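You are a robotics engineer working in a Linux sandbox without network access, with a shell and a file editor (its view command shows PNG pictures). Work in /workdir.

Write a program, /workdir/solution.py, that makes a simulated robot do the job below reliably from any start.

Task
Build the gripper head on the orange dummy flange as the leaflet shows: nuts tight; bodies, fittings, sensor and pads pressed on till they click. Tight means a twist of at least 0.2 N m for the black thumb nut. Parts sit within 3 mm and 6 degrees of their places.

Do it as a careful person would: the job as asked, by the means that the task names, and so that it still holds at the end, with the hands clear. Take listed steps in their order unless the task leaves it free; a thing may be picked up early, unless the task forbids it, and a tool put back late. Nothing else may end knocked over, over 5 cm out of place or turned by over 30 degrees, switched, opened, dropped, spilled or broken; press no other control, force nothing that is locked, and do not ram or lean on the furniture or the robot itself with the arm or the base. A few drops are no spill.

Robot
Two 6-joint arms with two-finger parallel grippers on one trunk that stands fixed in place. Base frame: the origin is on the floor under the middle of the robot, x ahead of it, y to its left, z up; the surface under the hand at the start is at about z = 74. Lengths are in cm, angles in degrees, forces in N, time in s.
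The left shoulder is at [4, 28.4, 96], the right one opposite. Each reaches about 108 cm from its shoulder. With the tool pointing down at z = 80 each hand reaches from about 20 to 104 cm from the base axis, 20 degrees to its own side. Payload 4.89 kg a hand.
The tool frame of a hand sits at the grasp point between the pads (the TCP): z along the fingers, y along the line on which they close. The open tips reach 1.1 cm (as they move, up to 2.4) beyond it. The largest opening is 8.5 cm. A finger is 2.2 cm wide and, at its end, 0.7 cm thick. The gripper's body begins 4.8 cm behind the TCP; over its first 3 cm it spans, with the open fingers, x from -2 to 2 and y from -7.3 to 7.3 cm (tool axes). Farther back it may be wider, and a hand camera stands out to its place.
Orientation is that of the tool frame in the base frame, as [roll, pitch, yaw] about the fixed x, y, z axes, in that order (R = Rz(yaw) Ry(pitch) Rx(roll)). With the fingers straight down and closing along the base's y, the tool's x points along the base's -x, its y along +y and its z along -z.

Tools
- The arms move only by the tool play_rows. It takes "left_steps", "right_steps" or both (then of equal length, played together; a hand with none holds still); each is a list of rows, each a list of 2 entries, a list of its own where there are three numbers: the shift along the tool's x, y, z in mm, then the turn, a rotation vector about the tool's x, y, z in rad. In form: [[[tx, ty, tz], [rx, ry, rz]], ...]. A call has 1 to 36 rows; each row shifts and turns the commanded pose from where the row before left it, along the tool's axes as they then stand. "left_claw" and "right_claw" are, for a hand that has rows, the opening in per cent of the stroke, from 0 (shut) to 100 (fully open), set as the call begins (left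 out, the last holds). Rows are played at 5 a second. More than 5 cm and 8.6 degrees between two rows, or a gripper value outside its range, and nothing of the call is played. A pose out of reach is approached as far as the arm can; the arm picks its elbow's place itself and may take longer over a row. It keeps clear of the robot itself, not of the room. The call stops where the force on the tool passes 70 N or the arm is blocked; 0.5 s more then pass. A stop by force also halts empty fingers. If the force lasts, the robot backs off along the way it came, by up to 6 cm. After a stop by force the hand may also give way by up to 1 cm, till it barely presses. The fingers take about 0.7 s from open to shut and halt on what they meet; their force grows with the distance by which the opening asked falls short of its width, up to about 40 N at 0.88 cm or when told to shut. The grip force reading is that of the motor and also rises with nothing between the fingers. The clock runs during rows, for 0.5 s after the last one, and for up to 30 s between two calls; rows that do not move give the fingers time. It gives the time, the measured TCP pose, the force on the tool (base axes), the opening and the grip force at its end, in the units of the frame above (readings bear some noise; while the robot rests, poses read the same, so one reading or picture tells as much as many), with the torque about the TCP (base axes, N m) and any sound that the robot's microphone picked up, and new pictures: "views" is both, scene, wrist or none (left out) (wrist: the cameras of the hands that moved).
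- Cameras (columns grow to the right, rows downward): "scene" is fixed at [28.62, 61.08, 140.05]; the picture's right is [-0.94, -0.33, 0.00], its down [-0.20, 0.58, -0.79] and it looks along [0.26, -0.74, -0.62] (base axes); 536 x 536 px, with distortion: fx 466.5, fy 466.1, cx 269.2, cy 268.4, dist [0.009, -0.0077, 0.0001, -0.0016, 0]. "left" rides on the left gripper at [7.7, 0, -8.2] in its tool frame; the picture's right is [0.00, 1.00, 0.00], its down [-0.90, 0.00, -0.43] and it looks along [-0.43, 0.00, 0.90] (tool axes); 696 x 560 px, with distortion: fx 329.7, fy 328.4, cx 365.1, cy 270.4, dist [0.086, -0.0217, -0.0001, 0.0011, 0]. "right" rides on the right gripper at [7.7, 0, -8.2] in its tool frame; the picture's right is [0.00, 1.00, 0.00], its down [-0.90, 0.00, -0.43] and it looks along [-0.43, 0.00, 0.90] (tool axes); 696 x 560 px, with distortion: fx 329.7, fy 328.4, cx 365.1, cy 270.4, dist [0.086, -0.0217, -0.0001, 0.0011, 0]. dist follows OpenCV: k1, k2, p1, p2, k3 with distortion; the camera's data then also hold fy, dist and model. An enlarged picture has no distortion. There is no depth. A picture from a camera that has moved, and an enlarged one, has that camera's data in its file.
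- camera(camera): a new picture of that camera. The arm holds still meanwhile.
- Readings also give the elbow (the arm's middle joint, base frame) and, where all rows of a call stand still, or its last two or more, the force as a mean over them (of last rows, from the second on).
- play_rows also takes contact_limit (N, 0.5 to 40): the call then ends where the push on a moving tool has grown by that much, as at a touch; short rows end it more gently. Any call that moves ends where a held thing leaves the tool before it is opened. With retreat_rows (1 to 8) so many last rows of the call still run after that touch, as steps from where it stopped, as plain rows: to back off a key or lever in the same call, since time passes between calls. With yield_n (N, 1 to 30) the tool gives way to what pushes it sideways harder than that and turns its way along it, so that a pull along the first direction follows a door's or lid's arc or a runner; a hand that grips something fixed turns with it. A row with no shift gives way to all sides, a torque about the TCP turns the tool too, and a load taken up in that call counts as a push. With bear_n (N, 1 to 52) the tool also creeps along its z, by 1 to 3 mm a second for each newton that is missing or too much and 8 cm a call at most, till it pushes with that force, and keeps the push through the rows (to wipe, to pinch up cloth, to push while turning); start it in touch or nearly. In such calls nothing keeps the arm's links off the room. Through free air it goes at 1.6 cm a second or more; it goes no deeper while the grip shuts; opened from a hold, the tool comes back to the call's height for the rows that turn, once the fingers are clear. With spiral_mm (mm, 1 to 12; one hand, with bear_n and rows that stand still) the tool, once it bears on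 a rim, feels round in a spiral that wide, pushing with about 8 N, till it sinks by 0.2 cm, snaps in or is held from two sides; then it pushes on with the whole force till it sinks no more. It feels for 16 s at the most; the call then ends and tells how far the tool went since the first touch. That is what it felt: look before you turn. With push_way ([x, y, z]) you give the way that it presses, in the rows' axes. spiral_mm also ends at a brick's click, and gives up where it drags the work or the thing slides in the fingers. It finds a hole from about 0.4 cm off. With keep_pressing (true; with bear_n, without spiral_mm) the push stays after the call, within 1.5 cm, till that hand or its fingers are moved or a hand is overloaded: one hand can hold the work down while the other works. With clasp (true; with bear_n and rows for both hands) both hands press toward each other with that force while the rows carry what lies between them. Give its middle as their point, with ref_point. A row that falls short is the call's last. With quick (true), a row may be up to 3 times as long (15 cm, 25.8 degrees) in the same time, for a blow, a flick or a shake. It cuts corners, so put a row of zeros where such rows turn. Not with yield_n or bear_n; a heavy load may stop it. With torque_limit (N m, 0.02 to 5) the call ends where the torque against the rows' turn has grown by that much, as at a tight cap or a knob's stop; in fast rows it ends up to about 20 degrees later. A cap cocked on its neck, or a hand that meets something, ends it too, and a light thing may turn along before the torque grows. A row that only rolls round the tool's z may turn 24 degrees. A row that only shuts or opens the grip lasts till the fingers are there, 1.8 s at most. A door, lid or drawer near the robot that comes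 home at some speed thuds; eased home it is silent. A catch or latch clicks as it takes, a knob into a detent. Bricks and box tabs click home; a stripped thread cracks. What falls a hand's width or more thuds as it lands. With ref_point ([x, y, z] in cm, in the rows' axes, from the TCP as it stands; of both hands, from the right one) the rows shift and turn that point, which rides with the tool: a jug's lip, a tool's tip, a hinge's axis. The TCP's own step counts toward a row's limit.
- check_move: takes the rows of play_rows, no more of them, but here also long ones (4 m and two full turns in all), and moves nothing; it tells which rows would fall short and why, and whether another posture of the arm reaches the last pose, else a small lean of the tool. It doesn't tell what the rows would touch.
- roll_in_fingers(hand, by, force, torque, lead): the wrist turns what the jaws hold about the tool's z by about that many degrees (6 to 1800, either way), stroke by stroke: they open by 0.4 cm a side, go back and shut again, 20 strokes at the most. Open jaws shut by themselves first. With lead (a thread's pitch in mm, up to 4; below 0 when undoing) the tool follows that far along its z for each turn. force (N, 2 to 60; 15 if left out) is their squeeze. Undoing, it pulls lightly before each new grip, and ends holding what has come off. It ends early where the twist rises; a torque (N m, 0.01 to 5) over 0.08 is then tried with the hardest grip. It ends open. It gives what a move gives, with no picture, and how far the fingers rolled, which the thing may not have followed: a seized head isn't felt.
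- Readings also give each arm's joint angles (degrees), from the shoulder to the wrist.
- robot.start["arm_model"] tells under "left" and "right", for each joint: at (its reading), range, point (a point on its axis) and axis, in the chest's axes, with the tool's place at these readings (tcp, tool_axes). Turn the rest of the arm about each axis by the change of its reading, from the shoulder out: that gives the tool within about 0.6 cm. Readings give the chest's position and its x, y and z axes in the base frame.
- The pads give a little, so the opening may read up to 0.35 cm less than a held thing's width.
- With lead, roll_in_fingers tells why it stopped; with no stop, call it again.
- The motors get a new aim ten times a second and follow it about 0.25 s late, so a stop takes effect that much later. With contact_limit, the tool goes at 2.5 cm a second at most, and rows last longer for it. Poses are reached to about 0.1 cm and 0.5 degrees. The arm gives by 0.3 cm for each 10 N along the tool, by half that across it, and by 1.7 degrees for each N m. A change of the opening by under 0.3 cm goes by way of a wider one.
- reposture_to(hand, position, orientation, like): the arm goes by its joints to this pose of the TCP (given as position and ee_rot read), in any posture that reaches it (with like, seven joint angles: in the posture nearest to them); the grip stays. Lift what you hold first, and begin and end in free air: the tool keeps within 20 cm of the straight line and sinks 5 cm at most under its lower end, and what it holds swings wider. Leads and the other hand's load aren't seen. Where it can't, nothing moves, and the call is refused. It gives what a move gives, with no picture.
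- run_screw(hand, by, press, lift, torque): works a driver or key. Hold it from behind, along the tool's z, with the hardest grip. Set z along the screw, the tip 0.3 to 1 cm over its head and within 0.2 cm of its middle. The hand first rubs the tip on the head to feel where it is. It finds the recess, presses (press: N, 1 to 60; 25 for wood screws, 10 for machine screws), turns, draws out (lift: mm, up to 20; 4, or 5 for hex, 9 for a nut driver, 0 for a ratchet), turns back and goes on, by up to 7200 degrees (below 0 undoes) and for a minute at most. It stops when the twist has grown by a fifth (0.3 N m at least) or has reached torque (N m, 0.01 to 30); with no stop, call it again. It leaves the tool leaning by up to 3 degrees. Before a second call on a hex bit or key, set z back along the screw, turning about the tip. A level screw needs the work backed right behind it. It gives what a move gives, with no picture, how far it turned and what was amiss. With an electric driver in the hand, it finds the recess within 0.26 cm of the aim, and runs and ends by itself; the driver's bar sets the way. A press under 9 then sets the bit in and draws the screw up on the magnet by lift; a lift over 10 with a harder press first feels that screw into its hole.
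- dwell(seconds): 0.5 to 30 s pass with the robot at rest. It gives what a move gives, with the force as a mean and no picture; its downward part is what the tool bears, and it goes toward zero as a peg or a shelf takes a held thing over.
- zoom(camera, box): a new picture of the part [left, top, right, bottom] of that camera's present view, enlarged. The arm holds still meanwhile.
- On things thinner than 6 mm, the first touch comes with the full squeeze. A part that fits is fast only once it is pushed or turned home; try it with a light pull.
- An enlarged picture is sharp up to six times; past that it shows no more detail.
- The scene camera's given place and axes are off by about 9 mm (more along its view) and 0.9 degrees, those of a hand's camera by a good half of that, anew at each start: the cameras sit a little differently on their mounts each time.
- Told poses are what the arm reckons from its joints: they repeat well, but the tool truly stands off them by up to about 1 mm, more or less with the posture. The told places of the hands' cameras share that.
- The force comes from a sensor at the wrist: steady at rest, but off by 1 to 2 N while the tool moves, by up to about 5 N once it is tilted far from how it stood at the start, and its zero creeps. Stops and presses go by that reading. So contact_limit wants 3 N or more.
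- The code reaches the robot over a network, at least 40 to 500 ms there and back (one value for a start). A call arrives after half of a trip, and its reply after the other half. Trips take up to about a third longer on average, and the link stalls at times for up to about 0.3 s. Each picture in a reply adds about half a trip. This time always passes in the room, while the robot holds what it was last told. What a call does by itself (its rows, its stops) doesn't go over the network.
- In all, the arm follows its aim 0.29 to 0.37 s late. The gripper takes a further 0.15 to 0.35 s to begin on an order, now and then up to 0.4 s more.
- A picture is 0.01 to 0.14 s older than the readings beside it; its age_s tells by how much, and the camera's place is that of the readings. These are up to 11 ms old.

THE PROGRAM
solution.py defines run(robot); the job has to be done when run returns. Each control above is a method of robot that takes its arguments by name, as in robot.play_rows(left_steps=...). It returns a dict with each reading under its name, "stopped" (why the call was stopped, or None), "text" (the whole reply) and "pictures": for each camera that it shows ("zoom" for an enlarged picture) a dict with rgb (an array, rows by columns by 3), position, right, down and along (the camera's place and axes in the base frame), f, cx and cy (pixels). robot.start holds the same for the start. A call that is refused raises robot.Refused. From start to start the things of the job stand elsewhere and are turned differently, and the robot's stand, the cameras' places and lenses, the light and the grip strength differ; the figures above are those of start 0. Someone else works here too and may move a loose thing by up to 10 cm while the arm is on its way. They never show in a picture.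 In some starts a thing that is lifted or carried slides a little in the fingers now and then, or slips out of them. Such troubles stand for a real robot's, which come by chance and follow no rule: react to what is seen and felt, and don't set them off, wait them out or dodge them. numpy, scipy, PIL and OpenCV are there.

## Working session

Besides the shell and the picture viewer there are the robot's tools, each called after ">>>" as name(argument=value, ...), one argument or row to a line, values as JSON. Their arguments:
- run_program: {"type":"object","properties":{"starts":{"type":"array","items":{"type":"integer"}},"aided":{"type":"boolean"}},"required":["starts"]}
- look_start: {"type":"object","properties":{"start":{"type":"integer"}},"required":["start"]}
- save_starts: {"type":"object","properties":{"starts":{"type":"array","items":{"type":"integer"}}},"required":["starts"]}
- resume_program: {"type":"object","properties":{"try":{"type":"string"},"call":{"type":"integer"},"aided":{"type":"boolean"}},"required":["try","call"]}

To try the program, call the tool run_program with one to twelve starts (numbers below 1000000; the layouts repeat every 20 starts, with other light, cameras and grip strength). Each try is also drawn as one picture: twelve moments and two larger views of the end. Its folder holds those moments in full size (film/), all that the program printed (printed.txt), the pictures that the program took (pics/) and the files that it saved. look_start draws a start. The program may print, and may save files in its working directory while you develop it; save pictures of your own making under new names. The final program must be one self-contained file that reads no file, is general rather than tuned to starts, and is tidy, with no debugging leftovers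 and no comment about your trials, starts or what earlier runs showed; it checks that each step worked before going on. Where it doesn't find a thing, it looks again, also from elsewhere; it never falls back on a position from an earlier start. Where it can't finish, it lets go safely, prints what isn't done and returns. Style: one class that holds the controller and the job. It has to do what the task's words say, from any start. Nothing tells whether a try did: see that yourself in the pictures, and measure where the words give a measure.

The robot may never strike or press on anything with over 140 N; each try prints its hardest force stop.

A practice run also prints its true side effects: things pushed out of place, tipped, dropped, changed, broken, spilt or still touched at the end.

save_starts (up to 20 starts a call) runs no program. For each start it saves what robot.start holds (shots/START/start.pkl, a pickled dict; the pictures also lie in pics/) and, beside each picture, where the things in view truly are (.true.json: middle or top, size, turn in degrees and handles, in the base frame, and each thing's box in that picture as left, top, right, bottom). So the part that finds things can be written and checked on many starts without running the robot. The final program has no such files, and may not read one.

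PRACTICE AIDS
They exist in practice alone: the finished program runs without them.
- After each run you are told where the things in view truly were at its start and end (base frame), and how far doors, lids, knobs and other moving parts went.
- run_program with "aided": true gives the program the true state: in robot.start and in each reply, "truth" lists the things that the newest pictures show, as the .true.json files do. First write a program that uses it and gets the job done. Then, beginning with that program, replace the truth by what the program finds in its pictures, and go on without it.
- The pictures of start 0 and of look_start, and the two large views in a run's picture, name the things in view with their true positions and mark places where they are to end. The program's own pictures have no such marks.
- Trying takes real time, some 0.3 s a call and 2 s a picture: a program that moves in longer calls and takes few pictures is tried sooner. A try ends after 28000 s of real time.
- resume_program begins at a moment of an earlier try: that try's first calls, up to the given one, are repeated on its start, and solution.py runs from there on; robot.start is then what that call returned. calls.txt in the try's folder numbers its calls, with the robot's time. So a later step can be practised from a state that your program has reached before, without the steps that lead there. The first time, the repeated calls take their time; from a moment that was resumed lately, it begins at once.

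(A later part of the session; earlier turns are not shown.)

```bash
cd /workdir; cat src/30_vision.py
```

```text
# ------------------------------------------------------------------------------------------- pictures

def told_camera(picture):
    left, _, right = np.linalg.svd(np.c_[picture["right"], picture["down"], picture["along"]])
    pose = shift(*picture["position"])
    pose[:3, :3] = left @ right
    return pose


def view_of(picture, correction, screens=()):
    """A picture as a pinhole view.  The screens are the things in front of it that ride with the camera."""
    focal = np.array([picture["f"], picture.get("fy", picture["f"])], float)
    centre = np.array([picture["cx"], picture["cy"]], float)
    rgb = np.ascontiguousarray(picture["rgb"])
    valid = np.full(rgb.shape[:2], 255, np.uint8)
    if picture.get("dist") is not None:
        lens = np.array([[focal[0], 0, centre[0]], [0, focal[1], centre[1]], [0, 0, 1]])
        rgb, valid = (cv2.undistort(image, lens, np.asarray(picture["dist"], float)) for image in (rgb, valid))
    valid = cv2.erode(valid, np.ones((9, 9), np.uint8), borderValue=0) == 255
    smooth = cv2.GaussianBlur(rgb.astype(np.float32), (0, 0), 0.9)
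    told = told_camera(picture)
    field = edge_field(smooth) * valid[..., None]
    return Record(rgb=smooth, field=field, sharp=np.linalg.norm(cv2.GaussianBlur(field, (0, 0), 1), axis=2) > 0.4,
                  valid=valid, focal=focal, centre=centre, told=told, pose=told @ correction, screens=list(screens))


def project(view, points, camera=None):
    local = apply(inverse(view.pose if camera is None else camera), points)
    return local[..., :2] / np.maximum(local[..., 2:], 0.5) * view.focal + view.centre


def on_level(view, pixels, z):
    """Where the rays through the pixels meet the height z."""
    flat = (np.atleast_2d(pixels) - view.centre) / view.focal
    rays = np.c_[flat, np.ones(len(flat))] @ view.pose[:3, :3].T
    eye = view.pose[:3, 3]
    return eye + rays * ((z - eye[2]) / np.minimum(rays[:, 2:], -0.05))


def in_picture(view, pixels):
    rows, columns = view.valid.shape
    spots = np.rint(np.clip(pixels, 0, [columns - 1, rows - 1])).astype(int)
    return view.valid[spots[..., 1], spots[..., 0]]


def sample(image, pixels):
    return cv2.remap(image, pixels.astype(np.float32), None, cv2.INTER_LINEAR, borderMode=cv2.BORDER_REPLICATE)


def pixels_per_cm(view, point):
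    return view.focal[0] / max(apply(inverse(view.pose), point)[2], 1.0)


def unhidden(view, points, others):
    """Which points are neither behind one of the other things nor behind the fingers."""
    eye, clear = view.pose[:3, 3], np.ones(len(points), bool)
    rays = unit(points - eye)
    for other in itertools.chain(others, view.screens):
        offset = apply(other.pose, other.form.middle) - eye
        near = clear & (offset @ offset - (rays @ offset) ** 2 < other.form.radius ** 2)
        if near.any():
            back = inverse(other.pose)
            clear[near] = ~hidden_by(other.form, apply(back, points[near]), apply(back, eye))
    return clear


def outline(view, form, pose, others=()):
    """The edge samples of a shape that the view shows: indices, pixels and unit normals in the picture."""
    index = np.flatnonzero(in_picture(view, project(view, apply(pose, form.points))))
    if len(index):
        eye = apply(inverse(pose), view.pose[:3, 3])
        sight = unit(eye - form.points[index])
        one, other, along = (np.einsum("ij,ij->i", sight, way[index]) for way in (form.one, form.other, form.along))
        index = index[np.where(form.crease[index], np.maximum(one, other) > 0.12, one * other < 0) & (abs(along) < 0.97)]
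        index = index[~hidden_by(form, form.points[index], eye)]
        index = index[unhidden(view, apply(pose, form.points[index]), others)]
    pixels = project(view, apply(pose, form.points[index]))
    tangents = (project(view, apply(pose, form.points[index] + 0.01 * form.along[index])) - pixels) * 100
    return Record(index=index, pixels=pixels, normals=unit(tangents[:, ::-1] * [1, -1]),
                  lengths=np.linalg.norm(tangents, axis=1) * form.length[index])


def nearest_edges(view, line, reach):
    """For each sample of an outline: the way along its normal to the best edge in reach, and how clear it is."""
    span = int(np.ceil(reach)) + 2
    steps = np.arange(-span, span + 1)
    spots = line.pixels[:, None] + steps[:, None] * line.normals[:, None]
    side = (line.normals[:, ::-1] * [1, -1])[:, None]
    before, middle, after = (sample(view.rgb, spots + k * side) for k in (-1.5, 0, 1.5))
    profile = (before + middle + after) / 3
    across = np.linalg.norm(profile[:, 2:] - profile[:, :-2], axis=2) / 2
    lengthwise = np.linalg.norm(after - before, axis=2)[:, 1:-1] / 3
    clearness = np.maximum(across - 1.3 * lengthwise, 0)
    clearness = clearness ** 2 / (clearness ** 2 + 9)
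    inner = across[:, 1:-1]
    peaks = (inner >= across[:, :-2]) & (inner > across[:, 2:])
    merit = peaks * clearness[:, 1:-1] * inner ** 0.3 * np.exp(-(steps[2:-2] / reach) ** 2)
    rows, best = np.arange(len(merit)), merit.argmax(axis=1)
    low, top, high = (across[rows, best + k] for k in range(3))
    fine = np.clip(0.5 * (high - low) / np.maximum(2 * top - low - high, 1e-6), -0.5, 0.5)
    return steps[2:-2][best] + fine, clearness[rows, best + 1] * peaks[rows, best]


def edge_field(rgb):
    """Two numbers a pixel: a vector that is about 1 long on a sharp edge and turns twice as fast as the edge."""
    gx, gy = (cv2.Sobel(rgb, -1, *order, ksize=1, scale=0.5) for order in ((1, 0), (0, 1)))
    field = cv2.GaussianBlur(np.dstack([(gx * gx - gy * gy).sum(axis=2), (2 * gx * gy).sum(axis=2)]), (0, 0), 0.8)
    slope = np.sqrt(np.linalg.norm(field, axis=2))
    ridge = cv2.morphologyEx(slope, cv2.MORPH_TOPHAT, np.ones((7, 7), np.uint8))
    return field * ((ridge / (slope + 0.01)) ** 2 / (cv2.dilate(ridge, np.ones((3, 3), np.uint8)) ** 2 + 7))[..., None]


def doubled(normals):
    x, y = normals.T
    return np.c_[x * x - y * y, 2 * x * y]


def best_shift(field, line, reach):
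    """The shift, within reach, that lays most of an outline on edges, and the length that then lies on them."""
    reach = np.broadcast_to(np.ceil(reach).astype(int), 2)
    spots = np.rint(line.pixels).astype(int)
    low, size = spots.min(axis=0), np.ptp(spots, axis=0) + 1
    stamp = np.zeros((size[1], size[0], 2), np.float32)
    np.add.at(stamp, tuple((spots - low).T[::-1]), doubled(line.normals) * line.lengths[:, None])
    window = cv2.warpAffine(field, np.c_[np.eye(2), reach - low], tuple((size + 2 * reach).tolist()))
    _, length, _, corner = cv2.minMaxLoc(cv2.matchTemplate(window, stamp, cv2.TM_CCORR))
    return corner - reach, length


def edge_equations(view, form, pose, reach, others):
    """How a shape's edges miss those in a view, and how that changes as each edge point moves in the room.

    With a long reach the outline is matched as a whole, with a short one sample by sample."""
    line = outline(view, form, pose, others)
    if len(line.index) < 8:
        return None
    points = apply(pose, form.points[line.index])
    scale = pixels_per_cm(view, points.mean(axis=0))
    if reach > 0.65:
        misses, trust = line.normals @ best_shift(view.field, line, reach * scale)[0], 0.3
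    else:
        pixels = float(np.clip(reach * scale, 2.5, 45))
        misses, clearness = nearest_edges(view, line, pixels)
        trust = clearness / (1 + (3 * misses / pixels) ** 2)
    local = apply(inverse(view.pose), points)
    slope = line.normals * view.focal / local[:, 2:]
    slope = np.c_[slope, -np.einsum("ij,ij->i", slope, local[:, :2]) / local[:, 2]] @ view.pose[:3, :3].T
    noise = 0.7 + 0.015 * scale
    weights = trust / noise ** 2 * np.minimum(line.lengths / scale / 0.5, 1)
    return Record(points=points, slope=slope, misses=misses, weights=weights)


def leverage(equations, frame):
    """How the misses change with a twist of the edge points about a frame."""
    slope = equations.slope @ frame[:3, :3]
    return np.c_[slope, np.cross(apply(inverse(frame), equations.points), slope)]


def stiffness(spread):
    return 1 / np.r_[spread[:3], np.radians(spread[3:])] ** 2


def fit(views, form, pose, spread, reaches, others=(), frame=None):
    """Moves a shape onto its edges in the views.  The spread says how far it may be off, in the frame's axes."""
    if frame is None:
        frame = shift(*apply(pose, form.middle))
    local, offset = inverse(frame) @ pose, np.zeros(6)
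    for reach in reaches:
        matrix, pull = np.diag(stiffness(spread)), -stiffness(spread) * offset
        for view in views:
            equations = edge_equations(view, form, pose, reach, others)
            if equations:
                lever = leverage(equations, frame)
                matrix += lever.T @ (lever * equations.weights[:, None])
                pull += lever.T @ (equations.weights * equations.misses)
        offset += np.linalg.solve(matrix, pull)
        pose = frame @ twist(offset) @ local
    return pose


def calibrate(views, bench, correction):
    """Finds both the bench and how a camera truly sits on its hand, from views of the flange."""
    prior = np.r_[stiffness([3, 3, 0.15, 0.3, 0.3, 5]), stiffness([0.6, 0.6, 0.6, 0.8, 0.8, 0.8])]
    start, offset = moved_to(bench, [*bench[:2, 3], MAT_LEVEL]), np.r_[np.zeros(6), untwist(correction)]
    for reach in (4, 2, 0.6, 0.6, 0.5, 0.4, 0.3, 0.3, 0.2, 0.15, 0.1, 0.1, 0.1):
        matrix, pull = np.diag(prior), -prior * offset
        for view in views:
            view.pose = view.told @ correction
            equations = edge_equations(view, FLANGE, bench, reach, ())
            if equations:
                lever = np.c_[leverage(equations, bench), -leverage(equations, view.pose)]
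                matrix += lever.T @ (lever * equations.weights[:, None])
                pull += lever.T @ (equations.weights * equations.misses)
        offset += np.linalg.solve(matrix, pull)
        bench, correction = start @ twist(offset[:6]), twist(offset[6:])
    for view in views:
        view.pose = view.told @ correction
    return bench, correction


def tint(rgb, colour):
    """How well pixels agree with a colour name, from 0 to 1, whatever the light."""
    red, green, blue = np.moveaxis(np.log(rgb + 12), -1, 0)
    signs = {"orange": np.minimum((red - green - 0.14) / 0.1, (red - blue - 0.32) / 0.15),
             "blue": (blue - red - 0.5) / 0.2,
             "yellow": np.minimum((green - blue - 0.25) / 0.15, (green - red + 0.25) / 0.1)}
    signs["brown"] = signs["orange"]
    return np.clip(signs[colour] if colour in signs else 1 - np.max(list(signs.values()), axis=0), 0, 1)


def silhouette(view, things, margin):
    """The pixels that the things cover, widened by so many pixels."""
    mask = np.zeros(view.valid.shape, np.uint8)
    for thing in things:
        for piece in thing.form.pieces:
            corners = apply(inverse(view.pose) @ thing.pose, np.vstack([piece.foot, piece.top]))
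            ahead, behind = corners[corners[:, 2] > 1][:, None], corners[corners[:, 2] <= 1]
            cuts = ahead + (behind - ahead) * (ahead[..., 2:] - 1) / (ahead - behind)[..., 2:]
            if len(ahead):
                pixels = project(view, np.vstack([ahead[:, 0], cuts.reshape(-1, 3)]), np.eye(4))
                cv2.fillConvexPoly(mask, cv2.convexHull(np.rint(pixels).astype(np.int32)), 1)
    return cv2.dilate(mask, cv2.getStructuringElement(cv2.MORPH_ELLIPSE, (2 * int(margin) + 1,) * 2)) > 0


def alongside(points, directions, line, across, beyond):
    """Which points of edges, with their doubled directions, run beside which samples of an outline."""
    offsets = points[:, None] - line.pixels
    x, y = line.normals.T
    return ((np.abs(offsets[..., 0] * x + offsets[..., 1] * y) < across)
            & (np.abs(offsets[..., 0] * y - offsets[..., 1] * x) < line.lengths / 2 + beyond)
            & (directions @ doubled(line.normals).T > 0.6))


def explained_edges(view, thing, line, slack, others):
    """How many pixels of sharp edge the view shows on a thing, and how many of them its outline explains."""
    points = np.argwhere(silhouette(view, [thing], slack + 1) & view.sharp)[:, ::-1]
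    stride = 1 + len(points) // 400
    points = points[::stride]
    points = points[unhidden(view, on_level(view, points, apply(thing.pose, thing.form.middle)[2]), others)]
    close = alongside(points, unit(view.field[points[:, 1], points[:, 0]]), line, slack + 1, 2.0)
    return stride * len(points) / 2.5, stride * close.any(axis=1).sum() / 2.5


def skin_tints(view, form, pose, others):
    """For each colour of a shape, how well the pixels on it agree with that colour."""
    eye = apply(inverse(pose), view.pose[:3, 3])
    index = np.flatnonzero(np.einsum("ij,ij->i", unit(eye - form.skin), form.skin_normals) > 0.25)
    points = apply(pose, form.skin[index])
    pixels = project(view, points)
    seen = ~hidden_by(form, form.skin[index], eye) & in_picture(view, pixels) & unhidden(view, points, others)
    for colour in set(form.skin_colours[index[seen]]):
        chosen = seen & (form.skin_colours[index] == colour)
        yield colour, tint(sample(view.rgb, pixels[None, chosen])[0], colour)


def agreement(views, form, pose, others=(), play=0.0):
    """How well the views bear out a shape, which may be off by the play in each of them.

    Gives the share of its edges that is seen, the share of the edges seen on it that it explains, the share of
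    its colours, the length of edge that is in view, and a merit that weighs all the evidence."""
    sums, tints = np.zeros(4), {}
    for view in views:
        here = fit([view], form, pose, [play, play, 1e-3, 0.01, 0.01, 0.3], (2 * play, play), others) if play else pose
        line = outline(view, form, here, others)
        if len(line.index) < 8:
            continue
        scale = pixels_per_cm(view, apply(here, form.points[line.index]).mean(axis=0))
        slack = 1.0 + 0.025 * scale
        misses, clearness = nearest_edges(view, line, 1.5 * slack)
        merged = alongside(line.pixels, doubled(line.normals), line, 3.0, 0.0) | np.eye(len(misses), dtype=bool)
        lengths = line.lengths / merged.sum(axis=1)
        found = lengths @ (merged * np.sqrt(clearness) * np.exp(-(misses / slack) ** 4)).max(axis=1)
        thing = Record(form=form, pose=here)
        sums += np.array([found, lengths.sum(), *explained_edges(view, thing, line, slack, others)]) / scale
        for colour, values in skin_tints(view, form, here, others):
            tints.setdefault(colour, []).extend(values)
    found, expected, seen, explained = sums
    telling = set(form.skin_colours) - {"steel", "black"} or tints
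    return Record(edges=found / max(expected, 2.0), explained=explained / max(seen, 2.0), length=expected,
                  colours=min((np.mean(tints.get(colour, 0.0)) for colour in telling), default=0.0),
                  merit=explained - 0.5 * (expected - found) - (seen - explained))


def ground_grid(frame, limits, cell, z):
    xs, ys = np.arange(limits[0], limits[1], cell), np.arange(limits[2], limits[3], cell)
    return apply(frame, np.stack(np.meshgrid(xs, ys, [z], indexing="ij"), axis=-1)[:, :, 0])


def best_rectangle(evidence, cell, length, width, yaws):
    """The cell and yaw at which a rectangle holds the most evidence and its rim the least, with that merit."""
    half = int(np.hypot(length, width) / 2 / cell) + 4
    x, y = np.mgrid[-half:half + 1, -half:half + 1] * cell
    best = (-np.inf, None, None)
    for yaw in yaws:
        cos, sin = np.cos(np.radians(yaw)), np.sin(np.radians(yaw))
        beyond = np.maximum(np.abs(x * cos + y * sin) - length / 2, np.abs(y * cos - x * sin) - width / 2)
        inside = np.clip(0.5 - beyond / cell, 0, 1)
        rim = np.clip(3 - beyond / cell, 0, 1) - inside
        merits = cv2.filter2D(evidence.astype(np.float32), -1, inside / inside.sum() - 0.7 * rim / rim.sum(),
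                              borderType=cv2.BORDER_CONSTANT)
        if merits.max() > best[0]:
            best = (float(merits.max()), np.unravel_index(merits.argmax(), merits.shape), yaw)
    return best


def find_flange(views):
    """The rough bench frame, from the view that shows the flange's orange base best; None if none shows it."""
    grid = ground_grid(np.eye(4), (15, 120, -70, 70), 0.5, MAT_LEVEL + 0.9)
    found = []
    for view in views:
        pixels = project(view, grid)
        orange = tint(sample(view.rgb, pixels), "orange") * in_picture(view, pixels)
        merit, cell, yaw = best_rectangle(orange, 0.5, 8, 31, range(-45, 46, 3))
        if merit > 0.25:
            guess = shift(*grid[cell][:2], MAT_LEVEL) @ turn("z", yaw)
            for slide in (0, -1.5, 1.5, -3, 3):
                pose = fit([view], FLANGE, guess @ shift(y=slide), [3, 3, 0.5, 0.5, 0.5, 5], (1.5, 1, 1, 0.6, 0.4, 0.3))
                match = agreement([view], FLANGE, pose)
                found.append((match.length * match.edges ** 2, match.edges, pose))
    _, edges, pose = max(found, key=lambda entry: entry[0], default=(0, 0, None))
    return shift(*pose[:2, 3], MAT_LEVEL) @ turn("z", heading(pose)) if edges > 0.5 else None


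def edge_length(views, form, pose, others):
    """How much of a shape's outline lies on sharp edges, summed over the views."""
    total = 0.0
    for view in views:
        line = outline(view, form, pose, others)
        if len(line.index):
            near = sample(view.field, line.pixels + np.arange(-2, 3)[:, None, None] * line.normals)
            total += (near * doubled(line.normals)).sum(axis=2).max(axis=0) @ form.length[line.index]
    return total


def find_leaflet(views, bench):
    """The pose of the leaflet, which stands somewhere behind the flange."""
    pose, others = bench, [Record(form=FLANGE, pose=bench)]
    for offsets in ([shift(x=x) for x in (-0.5, 0, 0.6)], [shift(y=y) for y in np.arange(-8, 8, 0.6)],
                    [shift(x=x) @ turn("z", yaw) for x in (-0.5, 0, 0.5) for yaw in (-1.5, 0, 1.5)]):
        poses = [fit(views, LEAFLET, pose @ offset, [1, 1, 0.02, 0.1, 0.1, 2], (0.5, 0.3, 0.2), others)
                 for offset in offsets]
        pose = max(poses, key=lambda tried: edge_length(views, LEAFLET, tried, others))
    return pose
```

```bash
cd /workdir; cat src/40_finder.py src/45_grips.py x_log.py x_exp.py dev.py vn.py ed.py mk.sh
```

```text
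# ---------------------------------------------------------------------------------- finding the parts

def resting(form, rotation, place):
    """The pose of a turned shape that rests on the level of a place, with its middle over it."""
    middle = apply(rotation, form.middle)
    return shift(*(place - [middle[0], middle[1], apply(rotation, form.corners)[:, 2].min()])) @ rotation


def middle_of(part):
    return apply(part.pose, part.form.middle)


def is_among(thing, things):
    return any(thing is other for other in things)


def points_of(part):
    """Points all over a part, as balls of no size."""
    return np.c_[apply(part.pose, part.form.cloud), np.zeros(len(part.form.cloud))]


def ground_level(bench, point):
    x, y, _ = apply(inverse(bench), point)
    return MAT_LEVEL - (0 if MAT[0] < x < MAT[1] and MAT[2] < y < MAT[3] else MAT_THICKNESS)


def settled(part):
    """A part's pose, put straight if it is as near to one of its ways to rest as can be measured."""
    up = part.pose[2, :3]
    rest = max((rotation[2, :3] * [a, a, 1] for rotation, _ in RESTS[part.kind] for a in BOTH), key=lambda way: way @ up)
    off = np.cross(rest, up)
    if np.linalg.norm(off) * part.form.radius ** 1.5 > 0.2:
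        return part.pose
    return part.pose @ twist([*part.form.middle, *off]) @ shift(*-part.form.middle)


def grounded(part, bench):
    """A part's pose, put at the table's level if it is near that."""
    pose = settled(part)
    lift = max(ground_level(bench, point) - point[2] for point in apply(pose, part.form.cloud))
    return shift(z=lift) @ pose if abs(lift) < 0.45 else pose


def set_aside(view, thing, width):
    """Takes the edges along a thing's outline off the view's sharp edges, so that no part is made of them."""
    line = outline(view, thing.form, thing.pose)
    covered = np.zeros(view.sharp.shape, np.uint8)
    for pixel, half in zip(line.pixels, line.normals[:, ::-1] * [0.5, -0.5] * line.lengths[:, None]):
        cv2.line(covered, *np.rint([pixel - half, pixel + half]).astype(int).tolist(), 1, int(width * ground_scale(view)))
    view.sharp = view.sharp & (covered == 0)


def ground_scale(view):
    return view.focal[0] / (view.pose[2, 3] - MAT_LEVEL)


def strange_spots(view, table, things):
    """Clusters of edges over the table that lie on none of the things."""
    scale = ground_scale(view)
    free = view.valid & silhouette(view, [table], 1.5 * scale) & ~silhouette(view, things + view.screens, 0.3 * scale)
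    strong = (view.sharp & free).astype(np.uint8)
    _, labels, stats, _ = cv2.connectedComponentsWithStats(strong)
    strong &= (stats[:, 2:4].max(axis=1) > 0.45 * scale)[labels]
    joined = cv2.dilate(strong, cv2.getStructuringElement(cv2.MORPH_ELLIPSE, (int(0.7 * scale),) * 2))
    count, labels = cv2.connectedComponents(joined)
    rim = ~view.valid | silhouette(view, view.screens, 0.3 * scale)
    spots = []
    for label in range(1, count):
        cluster = labels == label
        pixels = np.argwhere(cluster & (strong > 0))[:, ::-1]
        length = len(pixels) / 2.5 / scale
        if length > 2:
            spots.append(Record(view=view, pixels=pixels, length=length, whole=not (cluster & rim).any(), free=free))
    return spots


def plan_of(spot, place, half, scale):
    """The surroundings of a spot as its camera would see them if it looked straight down."""
    view, size = spot.view, int(2 * half * scale)
    plan = Record(pose=moved_to(turn("x", 180), view.pose[:3, 3]), centre=np.zeros(2), screens=[],
                  focal=np.full(2, scale * (view.pose[2, 3] - place[2])), valid=np.ones((size, size), bool))
    plan.centre = size / 2 - project(plan, place)
    grid = np.stack(np.meshgrid(np.arange(size), np.arange(size)), axis=-1).reshape(-1, 2)
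    pixels = project(view, on_level(plan, grid, place[2])).reshape(size, size, 2)
    plan.field = edge_field(sample(view.rgb, pixels)) * sample(spot.free.astype(np.float32), pixels)[..., None]
    return plan


def guesses(spot, level, kind, rests):
    """The poses in which a kind of part, resting on a level, fits a spot best, each with its merit."""
    form = FORMS[kind]
    scale, found = float(np.clip(45 / form.radius, 7, 14)), []
    points = on_level(spot.view, spot.pixels, level + 1)
    centre, extent = (points.min(axis=0) + points.max(axis=0)) / 2, np.ptp(points, axis=0)[:2]
    colours = set(form.skin_colours) - {"steel", "black"}
    near = (spot.pixels[:, None] + np.array([[4, 0], [-4, 0], [0, 4], [0, -4]]))[:8000]
    if np.linalg.norm(extent) < 0.6 * form.radius or any(tint(sample(spot.view.rgb, near), c).sum() < 15 for c in colours):
        return []
    plan = plan_of(spot, centre, extent.max() / 2 + 1.4 * form.radius + 2, scale)
    for rotation, period in rests:
        height = apply(resting(form, rotation, np.zeros(3)), form.middle)[2]
        place = on_level(plan, project(plan, centre), level + height)[0] - height * UP
        swing = np.linalg.norm(apply(rotation, form.corners - form.middle)[:, :2], axis=1).max() * scale
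        tried = []
        for yaw in period * fractions(np.radians(period) * swing, 3):
            pose = resting(form, turn("z", yaw) @ rotation, place)
            line = outline(plan, form, pose)
            pixels, length = best_shift(plan.field, line, (extent / 2 + 0.3 * form.radius) * scale)
            way = on_level(plan, project(plan, centre) + pixels, level + height)[0] - place
            tried.append(((length - 0.25 * line.lengths.sum()) / scale, shift(*way[:2]) @ pose))
        merits = np.array([merit for merit, _ in tried])
        peaks = np.flatnonzero((merits >= np.roll(merits, 1)) & (merits >= np.roll(merits, -1)))
        found += [tried[k] for k in peaks[np.argsort(-merits[peaks])[:max(period // (90 if kind == "pad" else 180), 1)]]]
    return found


def measure(views, kind, pose, others, reach=0.3, propped=False):
    """A part fitted to the views from a rough pose, with how well they bear it out.

    A propped part may lie higher than that pose and aslant."""
    form = FORMS[kind]
    if propped:
        pose = fit(views, form, pose, [1, 1, 0.6, 15, 15, 15], (1, 0.6, 0.5, 0.4, 0.3, 0.3, 0.2), others)
    tilt = 8 / form.radius ** 1.5
    pose = fit(views, form, pose, [1, 1, 0.1, tilt, tilt, 10], (reach, 0.3, 0.2, 0.15, 0.15), others)
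    match = agreement(views, form, pose, others, 0.1 * (len(views) > 1))
    coloured = bool(set(form.skin_colours) - {"steel", "black"})
    sure = min(match.edges, match.colours) > 0.5 and match.edges + match.explained > 1.42 - 0.3 * coloured and match.merit > 2
    return Record(kind=kind, form=form, pose=pose, match=match, sure=sure)


def is_possible(part, table, things):
    """Whether a part is over the table and cuts into nothing."""
    below = apply(inverse(table.pose), [middle_of(part)]) * [1, 1, 0] - UP
    return outside(table.form, below)[0] < 0.1 and clearance(points_of(part), things) > -0.35


def levels_under(spot, table, supports):
    """The heights of the table and of the flat tops on which what a spot shows may lie."""
    levels = {ground_level(table.pose, on_level(spot.view, spot.pixels.mean(axis=0), MAT_LEVEL + 1)[0])}
    for thing in supports:
        for piece in thing.form.pieces:
            top = apply(thing.pose, piece.top[0])[2]
            below = on_level(spot.view, spot.pixels[::5], top + 0.7) - 0.75 * UP
            if np.ptp(piece.top[:, 1]) > 2 and (outside(thing.form, apply(inverse(thing.pose), below)) < 0).any():
                levels.add(round(top, 1))
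    return levels


def identify(spot, views, kinds, table, things, supports):
    """The part that explains a spot best, or None.  Lying poses are tried when no upright one is convincing."""
    parts, levels = [], levels_under(spot, table, supports)
    for chosen in (slice(0, 1), slice(1, None)):
        for level in levels:
            found = [(merit, kind, pose) for kind in kinds
                     for merit, pose in guesses(spot, level, kind, RESTS[kind][chosen]) if merit > 0]
            for _, kind, pose in sorted(found, key=lambda entry: -entry[0])[:7]:
                part = measure([spot.view], kind, pose, things)
                if part.match.merit > -1 and part.match.colours > 0.4:
                    fitted = [measure(views, kind, part.pose, things, propped=propped) for propped in {False, bool(supports)}]
                    parts += [part for part in fitted if part.sure and is_possible(part, table, things)]
                    DEBUG(None, fitted)
        best = max(parts, key=lambda part: part.match.merit, default=None)
        if best and best.match.explained > 0.88 and not supports:
            break
    return best


def find_parts(views, bench, things, wanted, supports=()):
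    """Those of the wanted kinds of part that the views show besides the things that are known.

    They are sought on the table and on the supports, which are some of the things."""
    wanted = list(wanted)
    parts, tried, table = [], set(), Record(form=TABLE_TOP, pose=bench)
    covers = [thing for thing in things if not is_among(thing, supports)]
    for view, thing in itertools.product(views, [table, *supports]):
        set_aside(view, thing, 0.5 if thing is table else 0.35)
    spots = [strange_spots(view, table, covers) for view in views]
    while True:
        fresh = [spot for some in spots for spot in some if (id(spot.view), spot.pixels.tobytes()) not in tried]
        if not fresh or not wanted:
            return parts
        spot = max(fresh, key=lambda spot: spot.length * (1 if spot.whole else 0.15))
        tried.add((id(spot.view), spot.pixels.tobytes()))
        part = identify(spot, views, sorted(set(wanted)), table, things + parts, supports)
        DEBUG(spot, part)
        if part:
            parts.append(part)
            wanted.remove(part.kind)
            spots = [strange_spots(view, table, covers + parts) if silhouette(view, [part], 0).any() else some
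                     for view, some in zip(views, spots)]


# ------------------------------------------------------------------------------------ grips and seats

ROUND = ("nut", "fitting", "sensor")
SLENDER = ("fitting", "sensor", "jaw")
CLICKING = ("body", "fitting", "sensor", "pad")

# For each kind: its widths across y and x where it is held, the heights at which it may be held (best first),
# and how far the finger tips go past that place.
HOLDS = {
    "plate": ((4.8,), (0.4,), 0.25),
    "beam": ((3.62,), (0.7,), 0.45),
    "nut": ((2.56,), (0.96,), 0.6),
    "body": ((5.38, 3.97), (1.7,), 1.1),
    "fitting": ((1.58,), (2.95,), 1.15),
    "sensor": ((1.3,), (4.2, 5.2, 3.2, 2.1), 1.6),
    "jaw": ((0.8, 1.6), (3.4,), 1.3),
    "pad": ((1.5, 2.3), (1.1,), 0.75),
}


def grips_of(kind):
    """The ways to hold a kind of part, as tool poses in its frame, with their widths and what speaks against each.

    A part that lies in a tight place may also be held end to end."""
    form, (widths, heights, depth) = FORMS[kind], HOLDS[kind]
    holds = [(shift(z=height) @ turn("z", 90 * quarter), width, 6 * rank + 3 * (kind == "jaw") * quarter)
             for quarter, width in enumerate(widths) for rank, height in enumerate(heights)]
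    holds.append((shift(*form.middle) @ turn("x", 90), 2 * form.middle[2], 25))
    grips = []
    for frame, width, cost in holds:
        fingers = hand_balls(width + 0.16)
        for tilt, short, aside in itertools.product(range(-180, 180, 15), (0, 0.3, 0.6, 0.9, 1.15, 1.4),
                                                    (0, -0.55, 0.55, -0.85, 0.85)):
            if depth - short > 0.1:
                tool = frame @ TOOL_DOWN @ turn("y", tilt) @ shift(aside, 0, depth - short - tip_reach(width))
                balls = carried(tool[None], fingers)[0]
                if (outside(form, balls[:, :3]) > balls[:, 3]).all():
                    grips.append((tool, width, cost + 12 * short + 26 * aside ** 2))
    tools, widths, costs = (np.array(column) for column in zip(*grips))
    return Record(tools=tools, widths=widths, costs=costs)


def some_of(grips, chosen):
    return Record(tools=grips.tools[chosen], widths=grips.widths[chosen], costs=grips.costs[chosen])


def alike(kind, pose):
    """The poses in which a part fills the same room as in this one."""
    if kind in ROUND and is_lying(pose):
        pose = pose @ turn("z", np.degrees(np.arctan2(pose[2, 1], pose[2, 0])))
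    step = 15 if kind in ROUND and not is_lying(pose) else 180
    return np.array([pose @ turn("z", yaw) for yaw in range(0, 360, step)])


def leaflet_seats():
    """The parts' places in the bench frame, in the leaflet's order, with what each sits on and how deep."""
    def seat(kind, host, depth, x, y, z):
        return Record(kind=kind, form=FORMS[kind], host=host, depth=depth, place=shift(x, y, z) @ turn("z", 90))

    flange = Record(kind="flange", form=FLANGE, place=np.eye(4))
    plate = seat("plate", flange, STUD_TOP - DISC_TOP, 0, 0, DISC_TOP)
    beam = seat("beam", flange, STUD_TOP - PLATE_TOP, 0, 0, PLATE_TOP)
    nuts = [seat("nut", flange, STUD_TOP - BEAM_TOP, 0, side * STUD, BEAM_TOP) for side in BOTH]
    bodies = [seat("body", beam, 0.91, 0, side * POST, BEAM_TOP) for side in BOTH]
    fittings = [seat("fitting", beam, 1.0, 0, side * PORT, BEAM_TOP - 1) for side in BOTH]
    sensor = seat("sensor", beam, 1.0, 0, 0, BEAM_TOP - 1)
    jaws = [seat("jaw", body, 1.41, *(body.place[:3, 3] + [side * SLOT, 0, 1.57])) for body in bodies for side in (1, -1)]
    pads = [seat("pad", jaw, 1.8, *(jaw.place[:3, 3] + 2.8 * UP)) for jaw in jaws]
    return [plate, beam, *nuts, *bodies, *fittings, sensor, *jaws, *pads]


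def cheapest(plans):
    return min((plan for plan in plans if plan and np.isfinite(plan.cost)), key=lambda plan: plan.cost, default=None)


def nearest_alike(kind, pose, near):
    """Of the poses in which a part fills the same room, the one that is turned least from another."""
    yaw = heading(inverse(pose) @ near)
    return pose @ turn("z", yaw if kind in ROUND else 180 * round(yaw / 180))


import pickle, time, traceback, io
LOG = Record(file=None, job=None, n=0, notes=[], views=[], truth={}, bad=[])
def P(*a):
    print(*a, file=LOG.file, flush=True)
    if a and a[0] == '!!':
        print(LOG.n, LOG.kind, a[1]); k = len(LOG.job.mounted); LOG.bad.append(k)
        if LOG.bad.count(k) > 2 or 'no such' in str(a[1]): save_state(); raise RuntimeError('dev abort')
def DEBUG(*a): pass
def fm(v, n=2): return '[' + ' '.join(f'{x:.{n}f}' for x in v) + ']'
def NOTE(tag, view, part, ref):
    if part is not None:
        T = view.tool; c = part.form.middle
        d = T[:3, :3].T @ (apply(part.pose, c) - apply(ref.pose, c)); r = np.degrees(T[:3, :3].T @ untwist(part.pose @ inverse(ref.pose))[3:])
        w = f'at {fm(middle_of(part),1)} lean {lean(part.pose):.0f}' if part is ref else f'd {fm(d)} r {fm(r,1)}'
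        P(f'    * {tag} {part.kind} v{view.number} {w} e {part.match.edges:.2f} x {part.match.explained:.2f} c {part.match.colours:.2f} L {part.match.length:.0f}')
    LOG.notes.append((tag, view.number, part and part.kind, part and part.pose, LOG.n))
NAMED = dict(FORMS, FLANGE=FLANGE, LEAFLET=LEAFLET)
class Saver(pickle.Pickler):
    def persistent_id(self, o): return next((k for k, f in NAMED.items() if f is o), None) if type(o) is Record else None
class Loader(pickle.Unpickler):
    def persistent_load(self, k): return NAMED[k]
def save_state():
    job = LOG.job
    Saver(open(f'state{LOG.n}.pk', 'wb')).dump({k: getattr(job, k) for k in 'corrections rests seats bench flanges leaflet loose mounted hand load'.split()})
def PLAN(seat, pl):
    LOG.kind = seat.kind; save_state()
    P('==', LOG.n, seat.kind, pl and f'{pl.hand} cost {pl.cost:.0f} w {pl.width} slopes {180 - lean(pl.take):.0f},{180 - lean(pl.put):.0f} from {fm(middle_of(pl.part),1)}' + (' DETOUR' if pl.goal is not seat else ''))
def instrument(job):
    LOG.file = open('log.txt', 'w'); LOG.job = job; job.goal = None; LOG.kind = ''
    call, hv, rec = job.call, job.hand_view, job.recover
    def logged(name, **k):
        LOG.n += 1
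        try: r = call(name, **k)
        except Exception as e: P(LOG.n, name, 'RAISED', e); raise
        heard = ' '.join(l for l in (r.get('text') or '').split('\n') if l.startswith('heard'))
        if name in ('camera', 'zoom'):
            t = r.get('truth'); LOG.truth = t['things'] if isinstance(t, dict) else t
            if heard: P(LOG.n, name, heard)
            return r
        h = job.hand; T = job.tool()
        opts = ' '.join(f'{a.replace(h+"_","")[:4]}={len(b) if a.endswith("steps") else round(b,2) if isinstance(b,float) else b}' for a, b in k.items() if a not in ('hand', 'push_way', 'ref_point'))
        where = fm(T[:3, 3], 1) if job.goal is None else 'off' + fm(T[:3, 3] - job.goal[:3, 3])
        P(f'{LOG.n} {r["time_s"]:.0f}s {h[0]} {"" if name=="play_rows" else name} {opts} {where} F{fm(r[h+"_wrist_force"],1)} g{r[h+"_finger_gap"]:.2f}' + (f' T{r[h+"_ft_torque"][2]}' if 'torque_limit' in k else ''), 'STOP ' + re.sub(r' \(.*? hand\)|stopped in |; the commanded.*', '', r['stopped'])[:70] if r['stopped'] else '', heard)
        return r
    def hand_view(hand, picture):
        v = hv(hand, picture); v.number = len(LOG.views); p = dict(picture); p['rgb'] = cv2.imencode('.png', picture['rgb'])[1]
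        LOG.views.append(dict(hand=hand, pic=p, gap=job.gap(hand), tag='', tool=job.tool(hand), call=LOG.n, truth=LOG.truth)); return v
    def recover(*a):
        save_state(); return rec(*a)
    job.call, job.hand_view, job.recover = logged, hand_view, recover
def dump(job):
    pickle.dump(LOG.views, open('log.pk', 'wb'))
    pickle.dump(dict(notes=LOG.notes, corr=job.corrections, flanges=job.flanges, bench=job.bench, leaflet=job.leaflet and job.leaflet.pose), open('notes.pk', 'wb'))


def run(robot):
    job = GripperHeadJob(robot); instrument(job)
    try:
        job.run()
    except Exception:
        P(traceback.format_exc()); print(traceback.format_exc()[-300:] if 'dev abort' not in traceback.format_exc() else 'ABORT')
    print('mounted', len(job.mounted), 'cpu', round(time.process_time())); dump(job)
import pickle,glob,os,sys,json,time
SRC=''.join(open(f).read() for f in sorted(glob.glob('/workdir/src/*.py'))); open('/tmp/all.py','w').write(SRC); exec(compile(SRC,'/tmp/all.py','exec'))
from mont import mont
np.set_printoptions(precision=3,suppress=True,linewidth=200)
def L(n): return pickle.load(open('/workdir/runs/'+n+'.pkl','rb'))
def draw(view,things,scale=1,crop=None,col=(255,0,255),base=None):
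    im=np.clip(view.rgb[...,::-1],0,255).astype(np.uint8).copy() if base is None else base
    if scale!=1 and base is None: im=cv2.resize(im,None,fx=scale,fy=scale,interpolation=2)
    for t in things:
        try: o=outline(view,t.form,t.pose,[x for x in things if x is not t])
        except Exception as e: continue
        for p in o.pixels: cv2.circle(im,tuple(np.rint(((p+.5)*scale-.5)*16).astype(int).tolist()),12,col,-1,cv2.LINE_AA,4)
    return im
def load_log(d):
    log=pickle.load(open(f'{d}/log.pk','rb'))
    for e in log: e['pic']['rgb']=cv2.imdecode(e['pic']['rgb'],1)
    return log
def mkview(e,corr=np.eye(4)):
    tool=told_camera(e['pic'])@inverse(CAMERA_MOUNT)
    v=view_of(e['pic'],corr,[Record(form=hand_shape(e['gap']),pose=tool)]); v.tool=tool; v.hand=e['hand']; v.tag=e['tag']; return v
KN={'brown adapter plate':'plate','gripper beam':'beam','steel jaw':'jaw','black thumb nut':'nut','black gripper body':'body','blue air fitting':'fitting','orange finger pad':'pad'}
def truth(s): return [(KN.get(t['name'],t['name']),np.array(t['centre']),t['yaw'],t['tilt']) for t in json.load(open(f'/workdir/shots/{s%20}/pics/000_scene.true.json'))['things']]
def DEBUG(*a): pass
def survey(d):
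    cal=pickle.load(open('/workdir/cal.pk','rb'))[d]; log=load_log(d)
    V=[mkview(e,cal[e['hand']][1]) for e in log if e['tag']=='survey']
    bs=[cal[h][0] for h in HANDS]
    bench=shift(*np.mean([b[:2,3] for b in bs],0),MAT_LEVEL)@turn('z',np.mean([heading(b) for b in bs]))
    return V,bench,[Record(form=f,pose=pickle.load(open('/workdir/leaf.pk','rb'))[d] if f is LEAFLET else bench) for f in (FLANGE,RACKS,LEAFLET,MACHINE)]
def show(v,form,pose,others=(),size=260,label=''):
    line=outline(v,form,pose,others); c=project(v,apply(pose,form.middle)); sc=pixels_per_cm(v,apply(pose,form.middle)); r=min(form.radius,5)*sc*1.15; k=size/2/r
    M=np.array([[k,0,size/2-k*c[0]],[0,k,size/2-k*c[1]]]); im=cv2.warpAffine(np.clip(v.rgb[...,::-1],0,255).astype(np.uint8),M,(size,size),flags=2)
    if len(line.index)>7:
        slack=1+.025*sc; m,cl=nearest_edges(v,line,1.5*slack); f=np.sqrt(cl)*np.exp(-(m/slack)**4)
        for p,q in zip(line.pixels@M[:,:2].T+M[:,2],f): cv2.circle(im,tuple(np.rint(p*16).astype(int).tolist()),14,(0,int(255*q),int(255*(1-q))),-1,cv2.LINE_AA,4)
    cv2.putText(im,label,(3,14),0,.5,(0,255,255),1); return im
def offline_job(d):
    s=int(d.split('start')[1]); st=pickle.load(open(f'/workdir/shots/{s%20}/start.pkl','rb'))
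    job=GripperHeadJob(Record(start=st)); cal=pickle.load(open('/workdir/cal.pk','rb'))[d]
    m=np.mean([cal[h][0] for h in HANDS],0); job.bench=shift(*m[:2,3],MAT_LEVEL)@turn('z',heading(m)); job.flanges={h:cal[h][0] for h in HANDS}
    job.leaflet=Record(form=LEAFLET,pose=pickle.load(open('/workdir/leaf.pk','rb'))[d]); job.choose_rests()
    job.loose=[Record(kind=k,form=FORMS[k],pose=p) for k,p in pickle.load(open(d+'/parts.pk','rb'))]
    return job
def slope(T): return 180-lean(T)

_x=open('/workdir/x_log.py').read(); exec(_x[_x.index('NAMED ='):_x.index('def save_state')])
def NOTE(*a): pass
def PLAN(*a): pass
def rdir(a): return glob.glob('/workdir/runs/'+a.replace('_','_start'))[0]
def state_job(a,n):
    d=rdir(a); s=int(d.split('start')[1]); job=GripperHeadJob(Record(start=pickle.load(open(f'/workdir/shots/{s%20}/start.pkl','rb'))))
    job.__dict__.update(Loader(open(f'{d}/state{n}.pk','rb')).load()); return job
def run_views(a,numbers):
    d=rdir(a); log=pickle.load(open(d+'/log.pk','rb')); N=pickle.load(open(d+'/notes.pk','rb')); out=[]
    for k in numbers:
        e=log[k]; v=mkview(dict(e,pic=dict(e['pic'],rgb=cv2.imdecode(e['pic']['rgb'],1))),N['corr'][e['hand']]); v.truth=e.get('truth'); v.number=k; out.append(v)
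    return out
def P(*a): print(*a)
def fm(v,n=2): return np.round(v,n)
from dev import *
# vn.py rundir scale cols views...
d=sys.argv[1] if '/' in sys.argv[1] else glob.glob('runs/'+sys.argv[1].replace('_','_start'))[0]; log=pickle.load(open(d+'/log.pk','rb')); N=pickle.load(open(d+'/notes.pk','rb')); ims=[]
for a in sys.argv[4:]:
    k=int(a.rstrip('r')); e=log[k]; e=dict(e,pic=dict(e['pic'],rgb=cv2.imdecode(e['pic']['rgb'],1))); v=mkview(e,N['corr'][e['hand']])
    T=[Record(form=FORMS.get(n[2],FLANGE),pose=n[3]) for n in N['notes'] if n[1]==k and n[2]]
    im=draw(v,[] if a[-1]=='r' else T); cv2.putText(im,a,(5,25),0,.9,(0,255,255),2); ims.append(im)
cv2.imwrite('v/a.png',mont(ims,int(sys.argv[3]),float(sys.argv[2])))
def sub(f,a,b):
    s=open(f).read(); assert s.count(a)==1,(f,a,s.count(a)); open(f,'w').write(s.replace(a,b))
def between(f,a,b,new):
    """replace from a up to (not including) b"""
    s=open(f).read(); i=s.index(a); j=s.index(b,i+1) if b else len(s); open(f,'w').write(s[:i]+new+s[j:])
cat src/*.py x_log.py x_exp.py > solution.py; python -m pyflakes solution.py 2>/dev/null; python -c "import ast;ast.parse(open('solution.py').read())"
```

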